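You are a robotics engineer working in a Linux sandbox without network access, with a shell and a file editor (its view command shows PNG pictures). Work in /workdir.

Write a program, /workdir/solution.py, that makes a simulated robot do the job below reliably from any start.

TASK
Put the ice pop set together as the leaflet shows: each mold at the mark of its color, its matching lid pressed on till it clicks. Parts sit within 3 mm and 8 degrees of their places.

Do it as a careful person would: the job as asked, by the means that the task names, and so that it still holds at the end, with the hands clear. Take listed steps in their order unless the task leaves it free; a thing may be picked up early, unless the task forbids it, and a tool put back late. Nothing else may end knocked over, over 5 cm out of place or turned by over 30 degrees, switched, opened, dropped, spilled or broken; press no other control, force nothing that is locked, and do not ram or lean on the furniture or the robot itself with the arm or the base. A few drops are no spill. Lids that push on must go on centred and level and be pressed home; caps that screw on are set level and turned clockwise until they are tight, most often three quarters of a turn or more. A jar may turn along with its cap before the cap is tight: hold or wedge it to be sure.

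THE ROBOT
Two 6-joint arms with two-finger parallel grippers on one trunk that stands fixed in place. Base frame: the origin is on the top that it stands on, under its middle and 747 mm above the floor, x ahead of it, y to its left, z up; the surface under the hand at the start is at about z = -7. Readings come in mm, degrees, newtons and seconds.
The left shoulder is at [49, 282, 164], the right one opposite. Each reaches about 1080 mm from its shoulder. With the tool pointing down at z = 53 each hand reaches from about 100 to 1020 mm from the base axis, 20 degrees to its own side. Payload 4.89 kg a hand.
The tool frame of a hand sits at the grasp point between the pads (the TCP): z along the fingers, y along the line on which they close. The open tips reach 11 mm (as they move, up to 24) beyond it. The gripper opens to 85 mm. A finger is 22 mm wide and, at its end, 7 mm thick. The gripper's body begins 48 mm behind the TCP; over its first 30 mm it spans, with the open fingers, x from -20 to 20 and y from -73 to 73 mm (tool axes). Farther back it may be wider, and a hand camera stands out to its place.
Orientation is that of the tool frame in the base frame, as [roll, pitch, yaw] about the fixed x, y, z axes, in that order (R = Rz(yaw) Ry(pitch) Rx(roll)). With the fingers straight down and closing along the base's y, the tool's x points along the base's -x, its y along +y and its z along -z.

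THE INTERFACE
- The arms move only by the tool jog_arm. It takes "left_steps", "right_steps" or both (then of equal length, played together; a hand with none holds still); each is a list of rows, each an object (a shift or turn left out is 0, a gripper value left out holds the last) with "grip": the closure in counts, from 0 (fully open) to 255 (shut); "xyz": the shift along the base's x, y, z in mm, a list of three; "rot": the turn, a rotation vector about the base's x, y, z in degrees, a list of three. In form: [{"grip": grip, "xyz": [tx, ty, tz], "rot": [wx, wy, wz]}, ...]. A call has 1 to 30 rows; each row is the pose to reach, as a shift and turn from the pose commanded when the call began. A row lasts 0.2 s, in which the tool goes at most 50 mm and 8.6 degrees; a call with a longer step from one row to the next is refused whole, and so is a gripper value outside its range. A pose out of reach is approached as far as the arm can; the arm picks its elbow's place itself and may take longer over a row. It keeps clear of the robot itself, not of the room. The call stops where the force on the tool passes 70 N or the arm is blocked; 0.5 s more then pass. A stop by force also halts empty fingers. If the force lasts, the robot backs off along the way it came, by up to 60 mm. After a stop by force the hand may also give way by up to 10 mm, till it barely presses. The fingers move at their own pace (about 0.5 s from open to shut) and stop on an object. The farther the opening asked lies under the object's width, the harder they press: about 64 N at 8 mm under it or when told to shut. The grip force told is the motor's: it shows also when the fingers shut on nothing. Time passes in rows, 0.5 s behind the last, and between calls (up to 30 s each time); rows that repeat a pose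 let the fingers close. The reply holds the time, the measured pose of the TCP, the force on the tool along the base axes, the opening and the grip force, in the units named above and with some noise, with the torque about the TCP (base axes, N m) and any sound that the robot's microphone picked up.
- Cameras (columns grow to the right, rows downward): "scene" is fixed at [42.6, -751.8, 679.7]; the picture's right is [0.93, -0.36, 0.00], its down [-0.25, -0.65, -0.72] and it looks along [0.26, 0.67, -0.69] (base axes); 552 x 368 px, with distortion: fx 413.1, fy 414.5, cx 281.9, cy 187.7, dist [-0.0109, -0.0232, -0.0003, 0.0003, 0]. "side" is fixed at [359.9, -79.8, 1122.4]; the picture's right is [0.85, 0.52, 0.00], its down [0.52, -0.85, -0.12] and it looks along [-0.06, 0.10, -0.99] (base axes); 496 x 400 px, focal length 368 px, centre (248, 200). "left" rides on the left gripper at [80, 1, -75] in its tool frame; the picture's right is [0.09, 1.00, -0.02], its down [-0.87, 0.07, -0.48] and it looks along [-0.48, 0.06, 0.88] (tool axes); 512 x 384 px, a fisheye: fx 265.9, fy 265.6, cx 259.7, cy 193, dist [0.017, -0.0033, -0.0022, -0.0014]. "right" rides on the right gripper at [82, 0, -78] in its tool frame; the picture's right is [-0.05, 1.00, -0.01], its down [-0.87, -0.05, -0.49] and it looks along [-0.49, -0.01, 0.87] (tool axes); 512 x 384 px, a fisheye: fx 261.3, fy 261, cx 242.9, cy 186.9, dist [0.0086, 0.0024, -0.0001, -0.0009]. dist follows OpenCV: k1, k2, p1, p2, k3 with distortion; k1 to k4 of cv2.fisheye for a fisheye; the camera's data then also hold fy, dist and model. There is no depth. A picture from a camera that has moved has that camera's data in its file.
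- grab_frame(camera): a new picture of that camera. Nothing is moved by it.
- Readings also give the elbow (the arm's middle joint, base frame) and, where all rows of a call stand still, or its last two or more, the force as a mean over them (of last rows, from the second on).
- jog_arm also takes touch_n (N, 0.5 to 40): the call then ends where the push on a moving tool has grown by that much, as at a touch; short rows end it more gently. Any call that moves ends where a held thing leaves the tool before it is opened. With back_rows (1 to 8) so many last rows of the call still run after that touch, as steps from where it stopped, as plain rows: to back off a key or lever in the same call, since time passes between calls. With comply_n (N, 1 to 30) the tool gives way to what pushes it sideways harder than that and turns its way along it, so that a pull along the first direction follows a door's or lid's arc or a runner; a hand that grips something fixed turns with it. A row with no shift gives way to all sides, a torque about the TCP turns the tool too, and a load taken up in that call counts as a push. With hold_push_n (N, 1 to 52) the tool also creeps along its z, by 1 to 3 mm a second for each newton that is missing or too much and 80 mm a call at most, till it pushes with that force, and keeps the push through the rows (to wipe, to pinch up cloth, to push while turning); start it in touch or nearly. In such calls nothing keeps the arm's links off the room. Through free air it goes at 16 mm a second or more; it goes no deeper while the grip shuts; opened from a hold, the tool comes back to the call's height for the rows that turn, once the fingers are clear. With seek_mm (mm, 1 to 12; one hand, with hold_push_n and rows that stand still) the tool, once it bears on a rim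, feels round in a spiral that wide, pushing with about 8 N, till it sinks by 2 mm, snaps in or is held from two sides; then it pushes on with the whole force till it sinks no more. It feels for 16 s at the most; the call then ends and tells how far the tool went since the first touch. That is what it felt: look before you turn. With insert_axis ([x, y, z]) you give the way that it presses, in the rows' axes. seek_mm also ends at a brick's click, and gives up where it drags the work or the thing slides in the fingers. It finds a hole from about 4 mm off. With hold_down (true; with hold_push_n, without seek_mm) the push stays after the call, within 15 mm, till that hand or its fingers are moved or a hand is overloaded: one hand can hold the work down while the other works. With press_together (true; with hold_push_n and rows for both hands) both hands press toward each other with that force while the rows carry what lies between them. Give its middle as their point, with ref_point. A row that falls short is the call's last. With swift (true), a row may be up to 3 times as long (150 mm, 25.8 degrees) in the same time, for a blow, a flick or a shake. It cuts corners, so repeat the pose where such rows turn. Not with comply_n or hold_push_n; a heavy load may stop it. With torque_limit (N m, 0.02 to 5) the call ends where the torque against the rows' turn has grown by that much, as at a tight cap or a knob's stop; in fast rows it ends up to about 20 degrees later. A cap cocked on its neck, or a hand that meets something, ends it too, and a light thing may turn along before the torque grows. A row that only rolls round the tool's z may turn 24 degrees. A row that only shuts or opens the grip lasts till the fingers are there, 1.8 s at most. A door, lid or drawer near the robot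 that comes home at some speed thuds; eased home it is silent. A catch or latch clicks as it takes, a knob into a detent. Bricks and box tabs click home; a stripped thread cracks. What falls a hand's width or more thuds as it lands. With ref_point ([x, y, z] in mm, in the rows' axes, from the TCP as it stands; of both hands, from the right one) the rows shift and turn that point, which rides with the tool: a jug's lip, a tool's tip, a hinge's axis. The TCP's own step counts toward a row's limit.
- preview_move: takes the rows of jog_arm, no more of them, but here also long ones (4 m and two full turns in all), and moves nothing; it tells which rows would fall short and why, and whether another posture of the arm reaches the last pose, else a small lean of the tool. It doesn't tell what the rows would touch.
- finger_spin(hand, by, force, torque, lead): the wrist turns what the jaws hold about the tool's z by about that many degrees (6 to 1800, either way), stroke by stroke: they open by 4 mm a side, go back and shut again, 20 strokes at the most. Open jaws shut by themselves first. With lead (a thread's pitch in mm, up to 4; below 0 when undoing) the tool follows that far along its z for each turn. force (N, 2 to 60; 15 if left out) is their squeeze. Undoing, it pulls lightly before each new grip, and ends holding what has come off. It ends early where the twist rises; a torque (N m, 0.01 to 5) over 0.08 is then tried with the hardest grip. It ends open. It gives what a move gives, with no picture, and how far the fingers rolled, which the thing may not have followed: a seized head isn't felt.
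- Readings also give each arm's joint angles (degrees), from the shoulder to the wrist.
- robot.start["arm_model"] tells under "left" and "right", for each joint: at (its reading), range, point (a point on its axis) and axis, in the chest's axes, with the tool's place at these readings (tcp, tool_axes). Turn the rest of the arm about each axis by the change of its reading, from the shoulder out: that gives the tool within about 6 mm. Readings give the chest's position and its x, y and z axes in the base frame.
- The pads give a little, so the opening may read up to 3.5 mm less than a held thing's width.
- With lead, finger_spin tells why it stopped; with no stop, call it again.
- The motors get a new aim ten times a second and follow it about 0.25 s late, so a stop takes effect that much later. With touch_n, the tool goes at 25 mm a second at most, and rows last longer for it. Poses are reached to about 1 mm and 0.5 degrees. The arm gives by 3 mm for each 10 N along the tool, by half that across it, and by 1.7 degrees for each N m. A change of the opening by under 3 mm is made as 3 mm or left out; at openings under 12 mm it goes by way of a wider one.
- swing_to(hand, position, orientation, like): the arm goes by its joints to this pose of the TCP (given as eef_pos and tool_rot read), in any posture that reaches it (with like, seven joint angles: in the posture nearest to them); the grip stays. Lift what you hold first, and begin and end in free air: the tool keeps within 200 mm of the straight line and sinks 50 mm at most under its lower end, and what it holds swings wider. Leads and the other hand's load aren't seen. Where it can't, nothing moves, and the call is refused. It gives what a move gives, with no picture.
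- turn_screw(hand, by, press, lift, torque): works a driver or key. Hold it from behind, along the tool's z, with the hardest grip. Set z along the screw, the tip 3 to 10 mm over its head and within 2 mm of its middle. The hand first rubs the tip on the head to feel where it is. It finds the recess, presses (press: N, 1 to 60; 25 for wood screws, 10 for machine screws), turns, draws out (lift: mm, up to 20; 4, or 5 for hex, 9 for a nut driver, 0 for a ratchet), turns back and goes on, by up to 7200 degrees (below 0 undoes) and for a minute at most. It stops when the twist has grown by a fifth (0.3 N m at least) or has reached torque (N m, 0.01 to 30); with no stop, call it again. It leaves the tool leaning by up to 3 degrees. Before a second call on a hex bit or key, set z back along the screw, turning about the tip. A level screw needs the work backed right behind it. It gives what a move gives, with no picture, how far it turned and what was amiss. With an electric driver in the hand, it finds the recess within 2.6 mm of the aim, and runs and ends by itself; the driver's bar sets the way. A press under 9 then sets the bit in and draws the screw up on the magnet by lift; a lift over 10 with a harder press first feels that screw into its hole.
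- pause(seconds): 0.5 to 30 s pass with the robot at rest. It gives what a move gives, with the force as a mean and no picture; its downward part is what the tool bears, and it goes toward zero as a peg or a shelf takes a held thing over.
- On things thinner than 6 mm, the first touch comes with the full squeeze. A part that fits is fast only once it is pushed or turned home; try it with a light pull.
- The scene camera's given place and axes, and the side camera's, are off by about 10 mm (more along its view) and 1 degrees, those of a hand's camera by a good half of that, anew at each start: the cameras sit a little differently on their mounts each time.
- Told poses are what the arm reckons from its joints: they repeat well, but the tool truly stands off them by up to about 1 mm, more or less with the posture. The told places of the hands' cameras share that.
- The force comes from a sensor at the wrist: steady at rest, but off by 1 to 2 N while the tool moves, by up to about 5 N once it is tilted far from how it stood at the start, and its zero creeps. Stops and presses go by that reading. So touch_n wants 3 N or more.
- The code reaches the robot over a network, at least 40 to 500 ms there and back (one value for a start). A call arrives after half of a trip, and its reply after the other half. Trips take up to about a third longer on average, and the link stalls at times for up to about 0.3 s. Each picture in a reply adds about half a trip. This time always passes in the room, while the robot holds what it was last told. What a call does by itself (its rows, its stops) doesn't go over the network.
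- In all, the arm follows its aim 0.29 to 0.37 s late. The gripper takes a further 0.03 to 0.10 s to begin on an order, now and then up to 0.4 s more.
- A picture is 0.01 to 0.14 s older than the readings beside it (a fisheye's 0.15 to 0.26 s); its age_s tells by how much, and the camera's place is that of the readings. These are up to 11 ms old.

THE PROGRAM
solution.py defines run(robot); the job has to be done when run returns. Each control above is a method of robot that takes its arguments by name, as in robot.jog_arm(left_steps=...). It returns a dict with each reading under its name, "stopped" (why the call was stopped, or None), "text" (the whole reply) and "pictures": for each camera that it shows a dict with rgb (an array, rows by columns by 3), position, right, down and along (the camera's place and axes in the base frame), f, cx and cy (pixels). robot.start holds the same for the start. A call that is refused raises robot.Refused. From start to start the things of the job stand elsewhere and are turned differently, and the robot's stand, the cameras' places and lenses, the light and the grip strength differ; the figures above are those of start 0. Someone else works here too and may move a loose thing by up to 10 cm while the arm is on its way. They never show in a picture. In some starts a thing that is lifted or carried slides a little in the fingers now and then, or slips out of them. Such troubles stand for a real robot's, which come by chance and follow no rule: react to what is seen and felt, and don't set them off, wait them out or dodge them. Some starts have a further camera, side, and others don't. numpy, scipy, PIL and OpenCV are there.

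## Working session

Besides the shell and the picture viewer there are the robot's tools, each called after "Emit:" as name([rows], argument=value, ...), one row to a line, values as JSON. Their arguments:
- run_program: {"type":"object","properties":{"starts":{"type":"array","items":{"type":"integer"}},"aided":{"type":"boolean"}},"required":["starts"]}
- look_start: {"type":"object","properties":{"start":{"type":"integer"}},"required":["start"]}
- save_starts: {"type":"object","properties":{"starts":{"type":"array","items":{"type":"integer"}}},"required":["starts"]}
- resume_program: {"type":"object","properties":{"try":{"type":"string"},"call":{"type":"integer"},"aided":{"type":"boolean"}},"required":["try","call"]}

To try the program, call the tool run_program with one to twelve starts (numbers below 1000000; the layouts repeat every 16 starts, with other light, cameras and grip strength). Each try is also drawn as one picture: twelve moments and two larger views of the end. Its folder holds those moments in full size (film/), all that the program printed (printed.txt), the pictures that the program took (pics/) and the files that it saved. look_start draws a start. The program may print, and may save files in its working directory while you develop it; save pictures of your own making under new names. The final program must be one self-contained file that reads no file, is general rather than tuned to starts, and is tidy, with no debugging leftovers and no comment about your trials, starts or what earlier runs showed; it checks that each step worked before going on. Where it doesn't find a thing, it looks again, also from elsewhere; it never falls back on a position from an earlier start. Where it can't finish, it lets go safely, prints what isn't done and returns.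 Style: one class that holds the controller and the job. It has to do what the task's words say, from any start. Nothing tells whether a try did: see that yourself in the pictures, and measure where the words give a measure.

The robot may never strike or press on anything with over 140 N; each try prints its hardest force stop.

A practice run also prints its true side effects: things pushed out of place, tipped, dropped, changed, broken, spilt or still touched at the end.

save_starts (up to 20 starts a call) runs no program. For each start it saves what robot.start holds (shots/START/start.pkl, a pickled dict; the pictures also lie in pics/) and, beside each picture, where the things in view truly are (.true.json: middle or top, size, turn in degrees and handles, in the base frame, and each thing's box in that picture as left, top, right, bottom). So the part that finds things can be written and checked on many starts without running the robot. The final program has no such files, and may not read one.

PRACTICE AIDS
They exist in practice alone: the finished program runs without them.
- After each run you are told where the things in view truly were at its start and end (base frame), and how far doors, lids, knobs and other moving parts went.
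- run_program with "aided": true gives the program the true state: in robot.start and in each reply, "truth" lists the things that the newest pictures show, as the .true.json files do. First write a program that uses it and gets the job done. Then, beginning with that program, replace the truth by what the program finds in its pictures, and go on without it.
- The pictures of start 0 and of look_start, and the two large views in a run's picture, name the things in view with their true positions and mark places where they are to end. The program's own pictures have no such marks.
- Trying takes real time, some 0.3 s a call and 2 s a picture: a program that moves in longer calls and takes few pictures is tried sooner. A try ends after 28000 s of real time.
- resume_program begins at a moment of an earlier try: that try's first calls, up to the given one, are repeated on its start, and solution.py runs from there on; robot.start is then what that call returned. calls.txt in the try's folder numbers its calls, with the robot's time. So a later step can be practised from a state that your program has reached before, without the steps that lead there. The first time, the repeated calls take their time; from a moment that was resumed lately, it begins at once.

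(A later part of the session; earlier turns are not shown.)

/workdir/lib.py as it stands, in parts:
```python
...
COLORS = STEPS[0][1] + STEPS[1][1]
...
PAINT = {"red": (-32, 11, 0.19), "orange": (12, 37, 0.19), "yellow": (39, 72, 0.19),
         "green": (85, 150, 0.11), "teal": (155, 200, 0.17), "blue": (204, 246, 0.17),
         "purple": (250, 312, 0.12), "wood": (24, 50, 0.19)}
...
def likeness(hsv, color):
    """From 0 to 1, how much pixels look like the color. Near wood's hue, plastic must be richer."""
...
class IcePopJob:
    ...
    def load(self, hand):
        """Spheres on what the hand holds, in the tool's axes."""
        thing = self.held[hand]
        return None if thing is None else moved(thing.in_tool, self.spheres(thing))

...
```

```bash
cd /workdir && cat src/60_hand.py src/70_job.py src/90_main.py
```

```text
    # ------------------------------------------------------------ handling

    def measure_held(self, hand, views):
        """Find how a thing lies in the hand, also if it has slid or swung, unless the fingers hide it."""
        thing, tool = self.held[hand], self.tool(hand)
        pads, middle, fits = tool @ shift(14 * Z), shift(self.middle(thing)), []
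        for slip, reach in [(np.eye(4), 3), *product(SLIPS, [12])]:
            guess = pads @ slip @ inverse(pads) @ thing.pose
            fit = self.fit(thing, guess, views, GRIPPED, reach, tool[:3, :3])
            fit.doubt = min(length(difference(thing.pose @ middle, fit.pose @ middle)).sum() / 12, 1)
            fits.append(fit)
            if not fits[0].seen:
                return
            if fit.score > 0.85:
                break
        fit = max(fits, key=lambda fit: fit.score - 0.05 * fit.doubt)
        if fit.score < 0.35 + 0.15 * fit.doubt:
            raise RuntimeError(f"the {thing.name} isn't seen in the {hand} hand")
        thing.pose, thing.in_tool = fit.pose, inverse(tool) @ fit.pose

    def take(self, hand, thing, grasp, tool):
        """Feel the last straight way into a grasp and close the fingers, or back out again."""
        start = self.tool(hand)
        touched = self.follow(hand, [tool], step=6, touch_n=4)
        if length(self.tool(hand)[:3, 3] - tool[:3, 3]) < 4:
            self.trim(hand, self.tool(hand) @ shift(-2 * Z) if touched else tool)
            self.set_opening(hand, 0)
            if 0.93 * grasp.width - 4.5 < self.opening(hand) < grasp.width + 5.5:
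                thing.in_tool = inverse(self.tool(hand)) @ tool @ inverse(grasp.tool)
                thing.width = min(self.opening(hand), grasp.width)
                self.held = {hand: thing, OTHER[hand]: None}
                return
            self.set_opening(hand, grasp.opening)
        self.follow(hand, [start], step=15)
        raise RuntimeError(f"the {hand} hand hasn't got hold of the {thing.name}")

    def let_go(self, hand, way_out):
        if self.held[hand] is not None:
            self.held[hand].in_tool, self.held[hand] = None, None
        self.set_opening(hand, self.opening(hand) + RELEASE)
        self.follow(hand, [shift(way_out) @ self.tool(hand)], step=20)

    def make_room(self, thing):
        """Push a part that can't be gripped into the open, or else take a neighbor from beside it."""
        thing.missed = []
        for hand, tool, stroke in islice(self.pushes(thing), 6):
            if self.come_near(hand, tool, 0):
                if not self.follow(hand, [tool], step=6, touch_n=4):
                    self.follow(hand, [shift(stroke) @ tool], step=6, touch_n=4)
                    thing.pose = shift(STROKE * unit(stroke)) @ thing.pose
                self.follow(hand, [self.tool(hand) @ shift(-APPROACH * Z)], step=15)
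                return
        spheres = moved(thing.pose, self.spheres(thing))
        for part in self.loose_parts(thing):
            if box_gap(spheres, self.boxes([part])) < 20 and self.pick(part):
                return
        raise RuntimeError(f"no hand can get at the {thing.name}")

    def come_near(self, hand, tool, opening):
        """Go to the start of the straight way to a pose. Tells whether there was a way."""
        self.park(OTHER[hand])
        self.set_opening(hand, opening)
        poses = self.route(hand, tool @ shift(-APPROACH * Z))
        if poses:
            self.arrive(hand, poses)
        return bool(poses)

    def pick(self, thing):
        """Pick a thing up, or press it on if it is a lid that was set loosely into its seat.

        Tells whether a hand could get at it.
        """
        for hand, grasp in self.choices(thing):
            if self.come_near(hand, thing.pose @ grasp.tool, grasp.opening):
                break
        else:
            return False
        fit = self.fit(thing, thing.pose, [self.picture(hand)], UNMOVED)
        strayed = length(fit.middle - apply(thing.pose, self.middle(thing)))
        if fit.seen > 0.3 and (fit.score < 0.45 - 0.1 * thing.troubles or strayed > 4 + thing.troubles):
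            raise RuntimeError(f"the {thing.name} isn't where it was")
        thing.missed.append(grasp)
        self.take(hand, thing, grasp, thing.pose @ grasp.tool)
        thing.missed = []
        if thing.kind == "lid" and self.at_seat(thing) and not thing.fallen:
            self.finish(hand)
        else:
            thing.fallen = False
            self.arrive(hand, [shift(APPROACH * self.way_up(hand)) @ self.tool(hand)], step=15)
        return True

    def hand_over(self, giver, pose, grasp):
        taker, thing = OTHER[giver], self.held[giver]
        self.park(taker)
        self.travel(giver, pose @ inverse(thing.in_tool))
        self.set_opening(taker, grasp.opening)
        self.travel(taker, pose @ grasp.tool @ shift(-APPROACH * Z))
        views = [self.picture(giver), self.picture(taker)]
        self.measure_held(giver, views)
        fit = self.fit(thing, thing.pose, views[1:], CENTRED, 5, self.tool(taker)[:3, :3])
        tool = (fit.pose if fit.score > 0.4 else thing.pose) @ grasp.tool
        room = self.approach_room(taker, tool, grasp.opening, self.body(giver), self.obstacles())
        if room < 2 or length(difference(pose, thing.pose)[1]) > 30:
            raise RuntimeError(f"the {thing.name} has slid in the {giver} hand")
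        self.arrive(taker, [tool @ shift(-40 * Z)], step=20)
        self.take(taker, thing, grasp, tool)
        self.let_go(giver, -APPROACH * self.tool(giver)[:3, 2])
        self.measure_held(taker, [self.picture(giver), self.picture(taker)])

    def lay_down(self, hand):
        """Put what a hand holds on the freest spot of the table."""
        self.park(OTHER[hand])
        for tool in islice(self.layings(hand), 8):
            poses = self.route(hand, shift(50 * Z) @ tool)
            if poses:
                self.arrive(hand, poses)
                self.follow(hand, [shift(-7 * Z) @ tool], step=5, touch_n=4)
                self.let_go(hand, -APPROACH * self.tool(hand)[:3, 2])
                return
        raise RuntimeError(f"there is no room to lay the {self.held[hand].name} down")

    def side_view(self, hand, seat):
        """The other camera's view of what a hand holds over a seat."""
        thing, helper = self.held[hand], OTHER[hand]
        ahead = seat[:3, 1] * -np.sign(seat[:3, 1] @ [0.8, SIDE[helper], 0])
        heading = np.degrees(np.arctan2(ahead[1], ahead[0]))
        if thing.troubles:
            heading += self.rng.uniform(-55, 55)
        lowered = self.body(hand, self.solve(hand, seat @ inverse(thing.in_tool)))
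        views = self.look(helper, apply(thing.pose, self.middle(thing)), 290, heading, 40, [lowered])
        if not views:
            raise RuntimeError(f"the {helper} camera gets no view of the {thing.name}")
        return views[0]

    def sight_seat(self, hand, seat):
        """Measure a held thing and its seat with both cameras, whose views the marks tie together."""
        thing, base = self.held[hand], self.base(self.held[hand])
        views = [self.side_view(hand, seat), self.picture(hand)]
        if thing is self.frame:
            self.measure_held(hand, views[1:])
        fits = [self.fit(self.frame, self.frame.pose, [view], RESTING) for view in views]
        if min(fit.score for fit in fits) > 0.7:
            hole = apply(inverse(self.frame.pose), seat[:3, 3]) * [1, 1, 0]
            views[0].pose = shift(apply(fits[1].pose, hole) - apply(fits[0].pose, hole)) @ views[0].pose
        fit = self.fit(base, base.pose, views, UNMOVED)
        if fit.score < 0.6 or length(fit.pose[:3, 3] - base.pose[:3, 3]) > 8:
            self.locate(base)
            raise RuntimeError(f"the {base.name} wasn't where it had been")
        if thing is not self.frame:
            seat = fit.pose @ inverse(base.pose) @ seat
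            self.relocate(base, fit.pose)
            self.measure_held(hand, views)
        return seat

    def set_in(self, hand, seat):
        """Lower a thing into its seat till it is felt there."""
        thing = self.held[hand]
        hover = shift((35 if thing is self.frame else HOVER) * Z)
        self.park(OTHER[hand])
        self.travel(hand, hover @ seat @ inverse(thing.in_tool))
        goal = self.sight_seat(hand, seat) @ inverse(thing.in_tool)
        self.trim(hand, hover @ goal)
        felt = self.follow(hand, [shift(16 * Z) @ goal], step=6, touch_n=5)
        if not felt:
            self.trim(hand, shift(16 * Z) @ goal)
            felt = self.follow(hand, [shift(-8 * Z) @ goal], step=2, touch_n=5)
        if 4.5 < self.tool(hand)[2, 3] - goal[2, 3] < 15 and not thing.clicked:
            self.jog(hand, [{}] * 4, hold_push_n=12, seek_mm=4, insert_axis=[0, 0, -1])
        if not thing.clicked and (not felt or self.tool(hand)[2, 3] - goal[2, 3] > 5.5):
            self.follow(hand, [hover @ goal], step=15)
            if thing is self.frame:
                self.locate(self.stand)
            raise RuntimeError(f"the {thing.name} hasn't gone in")
        self.finish(hand)

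    def press(self, hand):
        """Press a lid on, harder and harder till it clicks, and ease off again."""
        lid = self.held[hand]
        for force in (15, 28, 40, 52):
            if not lid.clicked:
                self.jog(hand, [{}] * 10, hold_push_n=force, insert_axis=[0, 0, -1])
        if not lid.clicked:
            self.jog(hand, [{"xyz": [0, 0, -2.5]}] * 4)
        for _ in range(4):
            force = np.array(self.reading[f"{hand}_wrist_force"])
            if force[2] > 5:
                self.jog(hand, [{"xyz": (force * [0.1, 0.1, 0.25]).tolist()}] * 2)

    def try_pull(self, hand):
        """Lift a lid that was silent. It is fast if its mold comes along, and is then put back."""
        lid, mold, down = self.held[hand], self.twin(self.held[hand]), self.tool(hand)
        self.arrive(hand, [shift(25 * Z) @ down], step=5)
        views = [self.side_view(hand, shift(-25 * Z) @ lid.pose)]
        stayed, came = (self.fit(mold, shift(up * Z) @ mold.pose, views, SEATED, 5) for up in (0, 25))
        if stayed.score > came.score:
            raise RuntimeError(f"the {lid.name} hasn't clicked")
        lid.clicked = True
        self.follow(hand, [down], step=3, touch_n=5)

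    def finish(self, hand):
        """Press a lid on, let go of what is in its seat, and check it by its click or by eye."""
        thing = self.held[hand]
        if thing.kind == "lid" and self.tool(hand)[2, 2] < -0.985:
            self.press(hand)
            if not thing.clicked:
                self.try_pull(hand)
        self.let_go(hand, 80 * Z)
        if thing.clicked:
            self.note_seated(thing)
        elif thing.kind != "lid":
            views = [self.picture(each) for each in HANDS]
            fit = self.fit(thing, thing.pose, views, SEATED)
            if fit.score > 0.5:
                thing.pose = fit.pose
                self.check_seated(thing, views)
        self.park(OTHER[hand])

    def check_seated(self, thing, views):
        """Note a thing as seated if the views also show what bears it in the right place."""
        if self.at_seat(thing, leeway=3):
            base = self.base(thing)
            guess = self.beneath(thing.pose) if thing is self.frame else base.pose
            fit = self.fit(base, guess, views, UNMOVED, 5)
            if fit.score > 0.75:
                self.relocate(base, fit.pose)
            elif thing is self.frame:
                return
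            else:
                self.locate(base)
            if self.at_seat(thing):
                self.note_seated(thing)

    def beneath(self, pose):
        """The stand's pose if the frame sits on it at this pose."""
        yaw = np.degrees(np.arctan2(pose[1, 0], pose[0, 0]))
        return shift(pose[:3, 3] - FRAME_ON_STAND * self.scale * Z) @ turn(yaw * Z)

    def at_seat(self, thing, leeway=1):
        """Whether a thing's pose is that of its seat. A lid may still stand proud."""
        if thing is not self.frame and not self.frame.seated:
            return False
        bearing = shift(BEARINGS[thing.kind] * self.scale * Z)
        off = inverse(self.seat(thing) @ bearing) @ thing.pose @ bearing
        aside, above, angle = np.multiply(SEAT_TOLERANCES[thing.kind], leeway)
        return (length(off[:2, 3]) < aside and abs(off[2, 3]) < above
                and min(abs(off[0, 0]), off[2, 2]) > np.cos(np.radians(angle)))

    def note_seated(self, thing):
        if thing is self.frame:
            self.stand.pose = self.beneath(thing.pose)
        thing.pose = self.seat(thing)
        thing.seated = self.stand.seated = True

    # ------------------------------------------------------------ the job

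    def fetch(self, thing):
        """Find a thing and pick it up, unless it turns out to be home already."""
        if thing.clicked:
            self.note_seated(thing)
            return
        views = self.locate(thing)
        if thing is self.frame and (self.stand.pose is None or thing.pose[2, 3] < self.table + 30):
            self.locate(self.stand)
        elif thing.kind != "lid" and not thing.fallen:
            self.check_seated(thing, views)
        hemmed_in = len(thing.missed) > 2 and thing.pose[2, 2] < 0.8
        if not thing.seated and (hemmed_in or not self.pick(thing)):
            self.make_room(thing)

    def bring_home(self, thing):
        """Take one step after another, each from the state at hand, till a thing is seated."""
        failures = 0
        for _ in range(16):
            hand = next((hand for hand in HANDS if self.held[hand] is not None), None)
            try:
                self.back_off()
                if hand is None:
                    self.fetch(thing)
                elif self.held[hand] is thing and failures < 3 and (
                        step := self.next_step(hand, thing, self.grasp_of(hand))):
                    step()
                else:
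                    self.lay_down(hand)
                    thing.troubles = min(thing.troubles + 1, 5)
                failures = 0
            except RuntimeError as trouble:
                print(f"{thing.name}: {trouble}")
                failures += 1
                thing.troubles = min(thing.troubles + 1, 5)
            if thing.seated or failures > 5:
                return

    @staticmethod
    def insist(step):
        for _ in range(2):
            try:
                return step()
            except RuntimeError as trouble:
                print(f"Looking again: {trouble}")
        return step()

    def assemble(self):
        self.insist(self.calibrate)
        self.insist(self.survey)
        for group in [[self.frame]] + [[self.parts[kind, color] for color in colors]
                                       for kind, colors in STEPS]:
            for thing in group * 2:
                if not thing.seated:
                    self.bring_home(thing)
            if not all(thing.seated for thing in group):
                raise RuntimeError("a step of the leaflet can't be finished")

    def run(self):
        try:
            self.assemble()
        except RuntimeError as trouble:
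            print(f"Giving up: {trouble}")
        for hand in HANDS * 2:
            try:
                if self.held[hand] is not None:
                    self.lay_down(hand)
                self.park(hand)
            except RuntimeError as trouble:
                print(f"While withdrawing: {trouble}")
        left = [thing.name for thing in (self.frame, *self.parts.values()) if not thing.seated]
        print("Not in place: " + ", ".join(left) if left else "The set is put together.")


def run(robot):
    IcePopJob(robot).run()
```

```bash
cd /workdir && cat > an_hue.py <<'E'
import pickle, numpy as np
from lib import *
R=pickle.load(open('/tmp/hues.pkl','rb'))
from collections import defaultdict
own=defaultdict(list)
bad=[]
for r,a,kind,c,d,s,h in R:
    if h is None: continue
    h=h.astype(np.float32)
    v={k:likeness(h,k).mean() for k in COLORS}
    o=max((k for k in COLORS if k!=c),key=v.get)
    own[kind,c].append((v[c],v[o],v[c]/(v[c]+v[o]+1e-9)))
    if v[c]<2*v[o]: bad.append((r,a,kind,c,int(d),round(s,2),round(float(v[c]),2),o,round(float(v[o]),2)))
for k,x in sorted(own.items()):
    x=np.array(x); print(k,len(x),'own',np.percentile(x[:,0],[0,0.5,5,50]).round(2),'other',np.percentile(x[:,1],[50,95,99.5,100]).round(2),'share',np.percentile(x[:,2],[0,0.5,5]).round(2))
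print(len(bad))
for b in bad[:60]: print(b)
E
python3 an_hue.py
```

```text
('lid', 'blue') 810 own [0.56 0.61 0.68 0.85] other [0.   0.01 0.09 0.13] share [0.83 0.88 0.99]
('lid', 'green') 1263 own [0.52 0.56 0.71 0.89] other [0.   0.07 0.13 0.15] share [0.82 0.85 0.91]
('lid', 'orange') 1508 own [0.62 0.64 0.76 0.94] other [0.   0.05 0.14 0.18] share [0.79 0.84 0.93]
('lid', 'purple') 1384 own [0.45 0.62 0.71 0.87] other [0.01 0.04 0.1  0.24] share [0.75 0.88 0.95]
('lid', 'red') 1017 own [0.19 0.26 0.64 0.9 ] other [0.05 0.23 0.55 0.64] share [0.23 0.32 0.73]
('lid', 'yellow') 1752 own [0.53 0.65 0.8  0.95] other [0.   0.01 0.1  0.24] share [0.7  0.88 0.98]
('mark', 'blue') 1582 own [0.83 0.93 0.98 1.  ] other [0. 0. 0. 0.] share [1. 1. 1.]
('mark', 'green') 1582 own [0.59 0.81 0.92 0.99] other [0. 0. 0. 0.] share [1. 1. 1.]
('mark', 'orange') 1582 own [0.   0.7  0.95 1.  ] other [0.   0.   0.   0.63] share [0. 1. 1.]
('mark', 'purple') 1582 own [0.4  0.87 0.95 1.  ] other [0. 0. 0. 0.] share [1. 1. 1.]
('mark', 'red') 1582 own [0.46 0.69 0.96 1.  ] other [0.   0.   0.11 0.26] share [0.67 0.86 1.  ]
('mark', 'yellow') 1582 own [0.59 0.83 0.95 1.  ] other [0. 0. 0. 0.] share [1. 1. 1.]
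('mold', 'blue') 621 own [0.21 0.67 0.8  0.91] other [0.   0.   0.04 0.54] share [0.28 0.96 1.  ]
('mold', 'green') 604 own [0.34 0.39 0.66 0.89] other [0.   0.01 0.04 0.1 ] share [0.86 0.95 0.99]
('mold', 'orange') 1261 own [0.22 0.33 0.6  0.95] other [0.   0.17 0.44 0.62] share [0.26 0.43 0.79]
('mold', 'purple') 456 own [0.47 0.54 0.74 0.89] other [0.   0.03 0.18 0.37] share [0.55 0.79 0.96]
('mold', 'red') 1443 own [0.06 0.37 0.57 0.91] other [0.01 0.17 0.37 0.86] share [0.07 0.54 0.79]
('mold', 'yellow') 947 own [0.22 0.38 0.6  0.92] other [0.   0.04 0.1  0.37] share [0.46 0.83 0.95]
93
('016_start41', '437R', 'mold', 'red', 516, np.float64(0.98), 0.5, 'orange', 0.37)
('016_start41', '500R', 'mold', 'red', 547, np.float64(1.0), 0.44, 'orange', 0.41)
('019_start39', '107R', 'mold', 'orange', 506, np.float64(0.87), 0.22, 'red', 0.62)
('019_start39', '117R', 'mold', 'red', 607, np.float64(1.0), 0.06, 'orange', 0.86)
('020_start34', '197L', 'mold', 'orange', 247, np.float64(0.92), 0.32, 'red', 0.47)
('020_start34', '261L', 'mold', 'orange', 331, np.float64(0.99), 0.58, 'red', 0.29)
('020_start34', '285L', 'mold', 'orange', 245, np.float64(0.94), 0.44, 'red', 0.35)
('020_start51', '126L', 'mold', 'red', 437, np.float64(0.97), 0.5, 'orange', 0.29)
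('020_start51', '195L', 'mold', 'red', 358, np.float64(0.97), 0.46, 'orange', 0.34)
('020_start51', '251L', 'mold', 'red', 523, np.float64(1.0), 0.43, 'orange', 0.37)
('020_start51', '295R', 'mold', 'red', 520, np.float64(0.95), 0.53, 'orange', 0.3)
('020_start51', '329L', 'mold', 'red', 387, np.float64(1.0), 0.49, 'orange', 0.34)
('020_start51', '435L', 'mold', 'red', 577, np.float64(1.0), 0.41, 'orange', 0.4)
('020_start51', '459L', 'mold', 'red', 296, np.float64(0.98), 0.45, 'orange', 0.29)
('022_start71', '105R', 'lid', 'red', 567, np.float64(1.0), 0.58, 'orange', 0.32)
('022_start71', '146R', 'lid', 'red', 458, np.float64(1.0), 0.49, 'orange', 0.39)
('022_start71', '396R', 'lid', 'red', 477, np.float64(0.94), 0.45, 'orange', 0.38)
('022_start71', '525R', 'lid', 'red', 401, np.float64(0.91), 0.54, 'orange', 0.35)
('022_start71', '540R', 'lid', 'red', 391, np.float64(0.92), 0.54, 'orange', 0.33)
('022_start71', '761R', 'lid', 'red', 487, np.float64(0.97), 0.47, 'orange', 0.41)
('022_start72', '127L', 'mold', 'purple', 409, np.float64(0.94), 0.47, 'blue', 0.37)
('027_start1634', '150L', 'mold', 'orange', 336, np.float64(0.99), 0.43, 'red', 0.27)
('027_start1645', '264R', 'mold', 'red', 416, np.float64(0.94), 0.49, 'orange', 0.31)
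('027_start1645', '352L', 'mold', 'red', 511, np.float64(1.0), 0.44, 'orange', 0.34)
('027_start1645', '366L', 'mold', 'red', 511, np.float64(1.0), 0.46, 'orange', 0.33)
('027_start1645', '396R', 'mold', 'red', 416, np.float64(0.94), 0.48, 'orange', 0.32)
('027_start1645', '409R', 'mold', 'red', 350, np.float64(0.99), 0.51, 'orange', 0.29)
('027_start1645', '483L', 'mold', 'red', 461, np.float64(0.99), 0.51, 'orange', 0.29)
('027_start1645', '497L', 'mold', 'red', 461, np.float64(1.0), 0.5, 'orange', 0.28)
('027_start1645', '529R', 'mold', 'red', 416, np.float64(0.94), 0.48, 'orange', 0.32)
('027_start1645', '541R', 'mold', 'red', 351, np.float64(0.99), 0.51, 'orange', 0.31)
('027_start1693', '286L', 'mold', 'orange', 240, np.float64(0.99), 0.6, 'red', 0.36)
('027_start1693', '475L', 'mold', 'orange', 253, np.float64(0.99), 0.58, 'red', 0.31)
('028_start2002', '181L', 'mold', 'orange', 483, np.float64(0.97), 0.23, 'red', 0.17)
('028_start2002', '325R', 'mold', 'yellow', 639, np.float64(0.81), 0.31, 'blue', 0.37)
('028_start2002', '512L', 'mold', 'orange', 255, np.float64(1.0), 0.46, 'red', 0.23)
('028_start2003', '128L', 'mold', 'red', 416, np.float64(0.97), 0.43, 'orange', 0.35)
('028_start2003', '199L', 'mold', 'red', 335, np.float64(0.99), 0.39, 'orange', 0.41)
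('028_start2003', '333L', 'mold', 'red', 365, np.float64(0.99), 0.41, 'orange', 0.4)
('028_start2003', '464L', 'mold', 'red', 276, np.float64(0.99), 0.36, 'orange', 0.45)
('028_start2005', '026L', 'mark', 'orange', 0, np.float64(0.82), 0.0, 'yellow', 0.38)
('028_start2005', '041L', 'mark', 'orange', 0, np.float64(0.81), 0.0, 'yellow', 0.63)
('028_start2006', '215R', 'mold', 'blue', 523, np.float64(0.8), 0.21, 'purple', 0.54)
('028_start2007', '200L', 'mold', 'orange', 309, np.float64(0.98), 0.53, 'red', 0.33)
('028_start2007', '251L', 'mold', 'orange', 262, np.float64(0.99), 0.48, 'red', 0.37)
('028_start2007', '342L', 'mold', 'orange', 271, np.float64(0.98), 0.49, 'red', 0.34)
('031_start2012', '142L', 'mold', 'red', 332, np.float64(1.0), 0.52, 'orange', 0.29)
('031_start2012', '200L', 'mold', 'red', 337, np.float64(1.0), 0.5, 'orange', 0.31)
('031_start2012', '242L', 'mold', 'red', 394, np.float64(1.0), 0.43, 'orange', 0.42)
('031_start2012', '304L', 'lid', 'red', 606, np.float64(1.0), 0.52, 'orange', 0.34)
('031_start2012', '319L', 'lid', 'red', 607, np.float64(1.0), 0.51, 'orange', 0.36)
('031_start2012', '328L', 'mold', 'red', 295, np.float64(0.94), 0.51, 'orange', 0.27)
('031_start2012', '363R', 'mold', 'red', 484, np.float64(1.0), 0.52, 'orange', 0.33)
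('031_start2012', '425L', 'lid', 'red', 416, np.float64(0.81), 0.52, 'orange', 0.27)
('031_start2012', '491R', 'mold', 'red', 484, np.float64(0.97), 0.52, 'orange', 0.35)
('031_start2013', '271L', 'mold', 'orange', 208, np.float64(0.99), 0.43, 'red', 0.38)
('031_start2013', '393L', 'mold', 'orange', 448, np.float64(0.99), 0.37, 'red', 0.34)
('032_start3213', '400L', 'mold', 'red', 363, np.float64(0.96), 0.45, 'orange', 0.29)
('034_start4811', '388L', 'mold', 'orange', 358, np.float64(1.0), 0.38, 'red', 0.42)
('034_start4827', '149R', 'lid', 'red', 548, np.float64(0.94), 0.48, 'orange', 0.31)
```

```bash
cd /workdir && cat > an_hue2.py <<'E'
import pickle, numpy as np
from lib import *
R=pickle.load(open('/tmp/hues.pkl','rb'))
from collections import defaultdict
def wrap(h,c): 
    m=np.mean(PAINT[c][:2]); return (h-m+180)%360-180+m
def hue(h,c,mode):
    h=h.astype(np.float32); H=wrap(h[:,0],c)
    if mode=='med': return np.median(H)
    if mode=='rich': return np.median(H[h[:,1]>=np.percentile(h[:,1],60)])
    if mode=='rich80': return np.median(H[h[:,1]>=np.percentile(h[:,1],80)])
    if mode=='chroma': 
        ch=h[:,1]*h[:,2]; return np.median(H[ch>=np.percentile(ch,60)])
for mode in ('med','rich','chroma'):
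    print('=====',mode)
    mk=defaultdict(list)
    for r,a,kind,c,d,s,h in R:
        if h is not None and kind=='mark': mk[r,a[-1],c].append(hue(h,c,mode))
    mk={k:np.median(v) for k,v in mk.items()}
    for c in ('red','orange','yellow','green','blue','purple'):
        print(c,'marks',np.percentile([v for k,v in mk.items() if k[2]==c],[0,5,50,95,100]).round(0))
        for kd in ('mold','lid'):
            x=np.array([(hue(h,c,mode),mk[r,a[-1],c]) for r,a,kind,cc,d,s,h in R if h is not None and kind==kd and cc==c and d<380 and (r,a[-1],c) in mk])
            print('   ',kd,len(x),'abs',np.percentile(x[:,0],[0,1,5,50,95,99,100]).round(0),'rel',np.percentile(x[:,0]-x[:,1],[0,1,5,50,95,99,100]).round(0))
E
python3 an_hue2.py
```

```text
===== med
red marks [-8. -6.  2.  8. 10.]
    mold 593 abs [-80. -30. -10.   1.   9.  11.  12.] rel [-81. -30. -12.  -0.   7.   9.  11.]
    lid 428 abs [-6. -6. -4.  1.  8. 10. 11.] rel [-9. -9. -7.  0.  8. 11. 11.]
orange marks [18. 20. 24. 30. 35.]
    mold 639 abs [ 3. 10. 14. 21. 28. 32. 35.] rel [-22. -14. -11.  -3.   3.   6.  10.]
    lid 668 abs [16. 18. 19. 24. 29. 30. 31.] rel [-9. -8. -6. -0.  5.  7.  9.]
yellow marks [44. 46. 49. 54. 62.]
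    mold 437 abs [39. 40. 42. 47. 52. 62. 66.] rel [-11. -11.  -8.  -3.   3.  13.  15.]
    lid 802 abs [41. 43. 45. 48. 53. 55. 60.] rel [-15.  -9.  -6.  -1.   4.   5.  12.]
green marks [110. 115. 122. 130. 134.]
    mold 288 abs [105. 108. 110. 118. 131. 146. 150.] rel [-19. -15. -12.  -4.  11.  22.  33.]
    lid 459 abs [106. 109. 111. 120. 128. 132. 138.] rel [-23. -16. -11.  -1.   7.   9.  17.]
blue marks [215. 217. 221. 224. 225.]
    mold 322 abs [214. 217. 218. 223. 226. 228. 230.] rel [-8. -4. -2.  2.  6.  7.  8.]
    lid 260 abs [215. 217. 218. 221. 224. 225. 226.] rel [-6. -5. -3.  1.  5.  6.  7.]
purple marks [265. 267. 271. 276. 286.]
    mold 131 abs [254. 257. 261. 268. 276. 278. 285.] rel [-14. -13. -11.  -3.   4.   7.  11.]
    lid 548 abs [258. 260. 264. 271. 279. 282. 284.] rel [-13. -12.  -8.  -0.   7.  11.  14.]
===== rich
red marks [-8. -6.  2.  8. 10.]
    mold 593 abs [-10.  -8.  -6.   2.  10.  11.  12.] rel [-11.  -9.  -7.   0.   7.  10.  11.]
    lid 428 abs [-7. -6. -4.  1.  8. 10. 11.] rel [-9. -9. -8.  0.  8. 11. 12.]
orange marks [18. 21. 25. 30. 36.]
    mold 639 abs [11. 15. 17. 23. 29. 32. 34.] rel [-13. -11.  -8.  -2.   4.   6.  10.]
    lid 668 abs [17. 19. 20. 25. 29. 31. 32.] rel [-9. -7. -5. -0.  6.  7.  8.]
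yellow marks [44. 46. 49. 54. 62.]
    mold 437 abs [38. 40. 42. 47. 53. 61. 65.] rel [-12. -11.  -8.  -3.   3.  11.  15.]
    lid 802 abs [38. 42. 44. 48. 53. 55. 58.] rel [-14. -11.  -6.  -1.   4.   5.   9.]
green marks [110. 115. 122. 130. 134.]
    mold 288 abs [107. 108. 111. 119. 129. 136. 139.] rel [-20. -14. -11.  -3.   7.  12.  21.]
    lid 459 abs [107. 110. 112. 122. 129. 133. 136.] rel [-19. -15. -10.  -0.   8.   9.  15.]
blue marks [215. 217. 220. 224. 224.]
    mold 322 abs [212. 216. 217. 222. 226. 227. 229.] rel [-10.  -4.  -3.   1.   5.   7.   7.]
    lid 260 abs [215. 216. 217. 220. 224. 224. 225.] rel [-6. -5. -3.  0.  4.  5.  6.]
purple marks [266. 267. 271. 275. 285.]
    mold 131 abs [254. 257. 261. 268. 276. 279. 283.] rel [-14. -12. -11.  -3.   4.   7.   9.]
    lid 548 abs [230. 259. 263. 269. 278. 284. 306.] rel [-39. -12.  -9.  -2.   5.  12.  36.]
===== chroma
red marks [-8. -6.  2.  8. 10.]
    mold 593 abs [-17. -11.  -7.   2.   9.  11.  12.] rel [-22. -10.  -8.  -0.   7.   9.  11.]
    lid 428 abs [-7. -7. -5.  1.  8.  9. 10.] rel [-10.  -9.  -8.  -0.   8.  11.  11.]
orange marks [18. 20. 25. 30. 36.]
    mold 639 abs [11. 15. 17. 23. 29. 32. 35.] rel [-14. -11.  -8.  -2.   4.   6.  10.]
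    lid 668 abs [18. 19. 20. 25. 30. 31. 33.] rel [-9. -7. -5.  0.  6.  8.  9.]
yellow marks [44. 46. 49. 54. 62.]
    mold 437 abs [40. 40. 43. 47. 53. 62. 65.] rel [-12. -10.  -8.  -2.   3.  12.  15.]
    lid 802 abs [42. 44. 46. 49. 54. 57. 60.] rel [-13.  -8.  -5.  -0.   5.   6.  10.]
green marks [110. 115. 122. 130. 134.]
    mold 288 abs [107. 109. 111. 120. 132. 150. 190.] rel [-19. -13. -11.  -2.   9.  26.  72.]
    lid 459 abs [109. 111. 114. 123. 130. 135. 140.] rel [-22. -15.  -8.   1.   8.  12.  18.]
blue marks [215. 216. 220. 224. 224.]
    mold 322 abs [212. 216. 217. 222. 225. 227. 229.] rel [-10.  -5.  -3.   1.   5.   7.   8.]
    lid 260 abs [214. 215. 217. 220. 224. 224. 225.] rel [-6. -6. -3.  0.  4.  6.  6.]
purple marks [266. 267. 271. 275. 285.]
    mold 131 abs [254. 257. 261. 268. 276. 278. 283.] rel [-14. -12. -11.  -4.   4.   7.   9.]
    lid 548 abs [226. 258. 263. 269. 276. 280. 284.] rel [-42. -12.  -9.  -2.   5.   8.  12.]
```

```bash
cd /workdir && cat > an_hue3.py <<'E'
import pickle, numpy as np
from lib import *
R=pickle.load(open('/tmp/hues.pkl','rb'))
from collections import defaultdict
def wrap(h,c): 
    m=np.mean(PAINT[c][:2]); return (h-m+180)%360-180+m
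def hue(h,c,p):
    h=h.astype(np.float32); H=wrap(h[:,0],c)
    return np.median(H[h[:,1]>=np.percentile(h[:,1],p)])
for p in (50,75):
  print('==',p)
  D=defaultdict(list)
  for r,a,kind,c,d,s,h in R:
    if h is not None and kind!='mark': D[kind,c,r].append((hue(h,c,p),a,int(d)))
  for c in ('red','orange','yellow','blue','purple'):
    for kd in ('mold','lid'):
        rows=sorted((np.median([x[0] for x in v]),min(v),max(v),k[2],len(v)) for k,v in D.items() if k[:2]==(kd,c))
        f=lambda q:'%.0f[%.0f,%.0f]'%(q[0],q[1][0],q[2][0])
        print(c,kd,len(rows),'low',*map(f,rows[:5]),'| high',*map(f,rows[-5:]))
  for (kd,c,r),v in D.items():
    for h,a,d in v:
        if (c=='red' and h>12.5) or (c=='orange' and not 14.5<h<36) or (c=='yellow' and h<39) or (c=='blue' and h>240) or (c=='purple' and h<250): print('  ',kd,c,r,a,d,round(float(h),1))
E
python3 an_hue3.py
```

```text
== 50
red mold 97 low -10[-11,-7] -6[-8,-2] -6[-8,0] -6[-7,-4] -5[-7,-2] | high 9[7,11] 9[-2,10] 10[9,11] 10[8,11] 18[18,18]
red lid 93 low -6[-9,-5] -5[-9,-4] -4[-5,-2] -4[-4,-2] -4[-4,-3] | high 9[8,9] 9[2,11] 9[7,10] 10[4,10] 11[3,13]
orange mold 99 low 16[10,18] 16[14,18] 16[12,23] 17[11,20] 18[12,21] | high 27[19,30] 27[26,28] 28[24,29] 29[26,35] 32[23,36]
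orange lid 97 low 19[16,24] 19[16,22] 20[15,21] 20[17,22] 20[19,22] | high 29[26,29] 29[26,30] 29[25,30] 30[26,32] 30[28,31]
yellow mold 98 low 39[39,40] 41[40,43] 42[40,45] 42[41,44] 43[42,49] | high 52[46,57] 52[48,54] 53[47,61] 53[50,62] 58[49,65]
yellow lid 99 low 42[38,44] 43[43,47] 44[43,46] 44[42,47] 45[44,46] | high 53[50,56] 53[51,56] 54[50,57] 54[48,58] 54[51,57]
blue mold 99 low 217[213,221] 217[217,221] 217[216,218] 218[216,218] 218[215,221] | high 226[225,229] 226[223,229] 226[222,227] 227[223,252] 228[224,229]
blue lid 99 low 215[214,216] 217[217,218] 218[216,218] 218[216,222] 218[217,219] | high 224[218,229] 224[219,225] 224[221,225] 224[218,226] 225[220,226]
purple mold 99 low 256[254,257] 258[256,264] 260[258,262] 260[259,261] 261[259,262] | high 276[275,277] 276[270,278] 277[276,278] 279[272,279] 284[280,290]
purple lid 99 low 259[256,266] 259[258,264] 260[259,265] 261[259,264] 262[260,267] | high 278[272,292] 278[275,279] 279[276,281] 280[278,282] 280[269,289]
   mold orange 019_start39 107R 506 10.2
   mold red 019_start39 117R 607 17.8
   mold orange 020_start34 197L 247 12.9
   mold orange 020_start34 392L 435 13.3
   mold yellow 020_start62 272L 265 38.5
   mold orange 028_start2002 181L 483 11.4
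   mold blue 028_start2006 215R 523 252.1
   mold orange 031_start2013 271L 208 13.9
   mold orange 031_start2013 393L 448 12.0
   mold orange 032_start3205 266L 305 14.5
   mold orange 034_start4810 297R 484 13.4
   mold orange 034_start4810 431R 486 13.1
   mold orange 034_start4811 294R 438 13.7
   mold orange 034_start4811 388L 358 11.4
   mold orange 036_start6402 145L 345 12.5
   mold orange 036_start6402 285L 270 13.2
   lid red 036_start6406 573L 581 12.6
   mold orange 037_start6411 295R 439 14.3
   mold orange 037_start6411 386L 370 11.3
   mold orange 037_start6426 403L 306 13.7
   mold orange 037_start6429 274L 202 13.6
   mold orange 037_start6429 394L 443 14.2
   lid yellow 037_start6429 687R 231 38.1
== 75
red mold 97 low -9[-11,-7] -7[-8,-2] -6[-8,0] -6[-7,-2] -6[-6,-4] | high 9[5,10] 9[-2,10] 10[8,10] 10[9,11] 18[18,18]
red lid 93 low -6[-9,-3] -5[-5,-2] -4[-9,-4] -4[-4,-2] -4[-4,-3] | high 9[2,11] 9[8,9] 9[8,10] 10[4,12] 12[4,14]
orange mold 99 low 17[15,18] 18[12,21] 18[14,23] 18[13,19] 18[15,22] | high 27[25,29] 28[27,30] 28[25,28] 29[26,35] 32[24,35]
orange lid 97 low 19[16,24] 19[16,23] 20[18,23] 20[17,23] 20[16,22] | high 28[27,30] 29[25,29] 29[25,30] 30[28,31] 30[26,32]
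yellow mold 98 low 40[39,40] 41[40,43] 42[40,45] 42[42,45] 43[39,46] | high 52[48,55] 52[46,58] 52[48,53] 52[47,60] 57[48,64]
yellow lid 99 low 42[38,43] 44[43,47] 44[42,47] 44[43,46] 44[43,47] | high 53[51,53] 53[50,54] 53[47,54] 53[47,56] 54[51,57]
blue mold 99 low 216[216,218] 217[213,221] 217[216,220] 217[215,218] 218[215,221] | high 225[224,226] 225[222,226] 226[223,229] 226[223,234] 227[224,228]
blue lid 99 low 216[215,216] 217[216,218] 217[217,218] 217[216,222] 218[217,220] | high 224[218,228] 224[218,224] 224[221,224] 224[223,225] 225[220,226]
purple mold 99 low 257[254,258] 258[255,264] 260[256,263] 261[259,261] 261[259,262] | high 276[274,277] 276[270,278] 277[276,278] 279[272,279] 284[280,289]
purple lid 99 low 258[256,266] 259[258,263] 260[258,265] 261[259,263] 261[260,264] | high 278[272,283] 278[276,280] 279[272,281] 279[277,280] 279[276,282]
   mold orange 019_start39 107R 506 13.0
   mold red 019_start39 117R 607 18.2
   mold orange 020_start34 392L 435 13.1
   mold yellow 020_start62 272L 265 38.9
   lid purple 032_start3212 317L 290 221.8
   mold orange 034_start4810 146R 576 13.5
   mold orange 034_start4810 297R 484 13.6
   mold orange 034_start4810 431R 486 13.3
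   mold orange 034_start4811 294R 438 14.0
   mold orange 034_start4811 388L 358 13.0
   mold orange 034_start4827 414L 369 14.2
   mold orange 036_start6402 145L 345 13.7
   lid red 036_start6406 279L 469 12.6
   lid red 036_start6406 757L 440 13.7
   mold orange 037_start6411 386L 370 12.1
   lid yellow 037_start6429 687R 231 37.6
```

```bash
cd /workdir && cat > an_hue4.py <<'E'
import pickle, numpy as np
from lib import *
R=pickle.load(open('/tmp/hues.pkl','rb'))
from collections import defaultdict
for red in (1,2,3,4):
  for pw in (1,2,4):
    H=np.array([269,221,120,50,25,red]); bad=defaultdict(list); n=0
    for r,a,kind,c,d,s,h in R:
        if h is None or kind=='mark': continue
        h=h.astype(np.float32); n+=1
        v=np.bincount(np.abs((h[:,:1]-H+180)%360-180).argmin(1),h[:,1]**pw)
        if COLORS[v.argmax()]!=c: bad[kind,c,COLORS[v.argmax()]].append((r,a,int(d)))
    print(red,pw,n,{'/'.join(k):(len(v),sum(x[2]<380 for x in v),len({x[0] for x in v})) for k,v in bad.items()})
E
python3 an_hue4.py
```

```text
1 1 13066 {'mold/orange/red': (12, 8, 9), 'mold/red/orange': (1, 0, 1), 'mold/blue/purple': (1, 0, 1)}
1 2 13066 {'mold/orange/red': (8, 5, 7), 'mold/red/orange': (1, 0, 1), 'mold/yellow/blue': (1, 0, 1), 'mold/blue/purple': (1, 0, 1)}
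1 4 13066 {'mold/orange/red': (4, 2, 4), 'mold/red/orange': (1, 0, 1), 'lid/green/yellow': (1, 0, 1), 'mold/yellow/blue': (1, 0, 1), 'lid/purple/orange': (1, 0, 1), 'lid/purple/blue': (1, 1, 1)}
2 1 13066 {'mold/orange/red': (15, 8, 10), 'mold/red/orange': (1, 0, 1), 'mold/blue/purple': (1, 0, 1)}
2 2 13066 {'mold/orange/red': (11, 5, 8), 'mold/red/orange': (1, 0, 1), 'mold/yellow/blue': (1, 0, 1), 'mold/blue/purple': (1, 0, 1)}
2 4 13066 {'mold/orange/red': (7, 2, 6), 'mold/red/orange': (1, 0, 1), 'lid/green/yellow': (1, 0, 1), 'mold/yellow/blue': (1, 0, 1), 'lid/purple/orange': (1, 0, 1), 'lid/purple/blue': (1, 1, 1)}
3 1 13066 {'mold/orange/red': (19, 10, 11), 'mold/red/orange': (1, 0, 1), 'mold/blue/purple': (1, 0, 1)}
3 2 13066 {'mold/orange/red': (16, 7, 11), 'mold/red/orange': (1, 0, 1), 'mold/yellow/blue': (1, 0, 1), 'mold/blue/purple': (1, 0, 1)}
3 4 13066 {'mold/orange/red': (10, 3, 8), 'mold/red/orange': (1, 0, 1), 'lid/green/yellow': (1, 0, 1), 'mold/yellow/blue': (1, 0, 1), 'lid/purple/orange': (1, 0, 1), 'lid/purple/blue': (1, 1, 1)}
4 1 13066 {'mold/orange/red': (25, 13, 12), 'mold/red/orange': (1, 0, 1), 'mold/blue/purple': (1, 0, 1)}
4 2 13066 {'mold/orange/red': (20, 9, 12), 'mold/red/orange': (1, 0, 1), 'mold/yellow/blue': (1, 0, 1), 'mold/blue/purple': (1, 0, 1)}
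4 4 13066 {'mold/orange/red': (14, 5, 9), 'mold/red/orange': (1, 0, 1), 'lid/green/yellow': (1, 0, 1), 'mold/yellow/blue': (1, 0, 1), 'lid/purple/orange': (1, 0, 1), 'lid/purple/blue': (1, 1, 1)}
```

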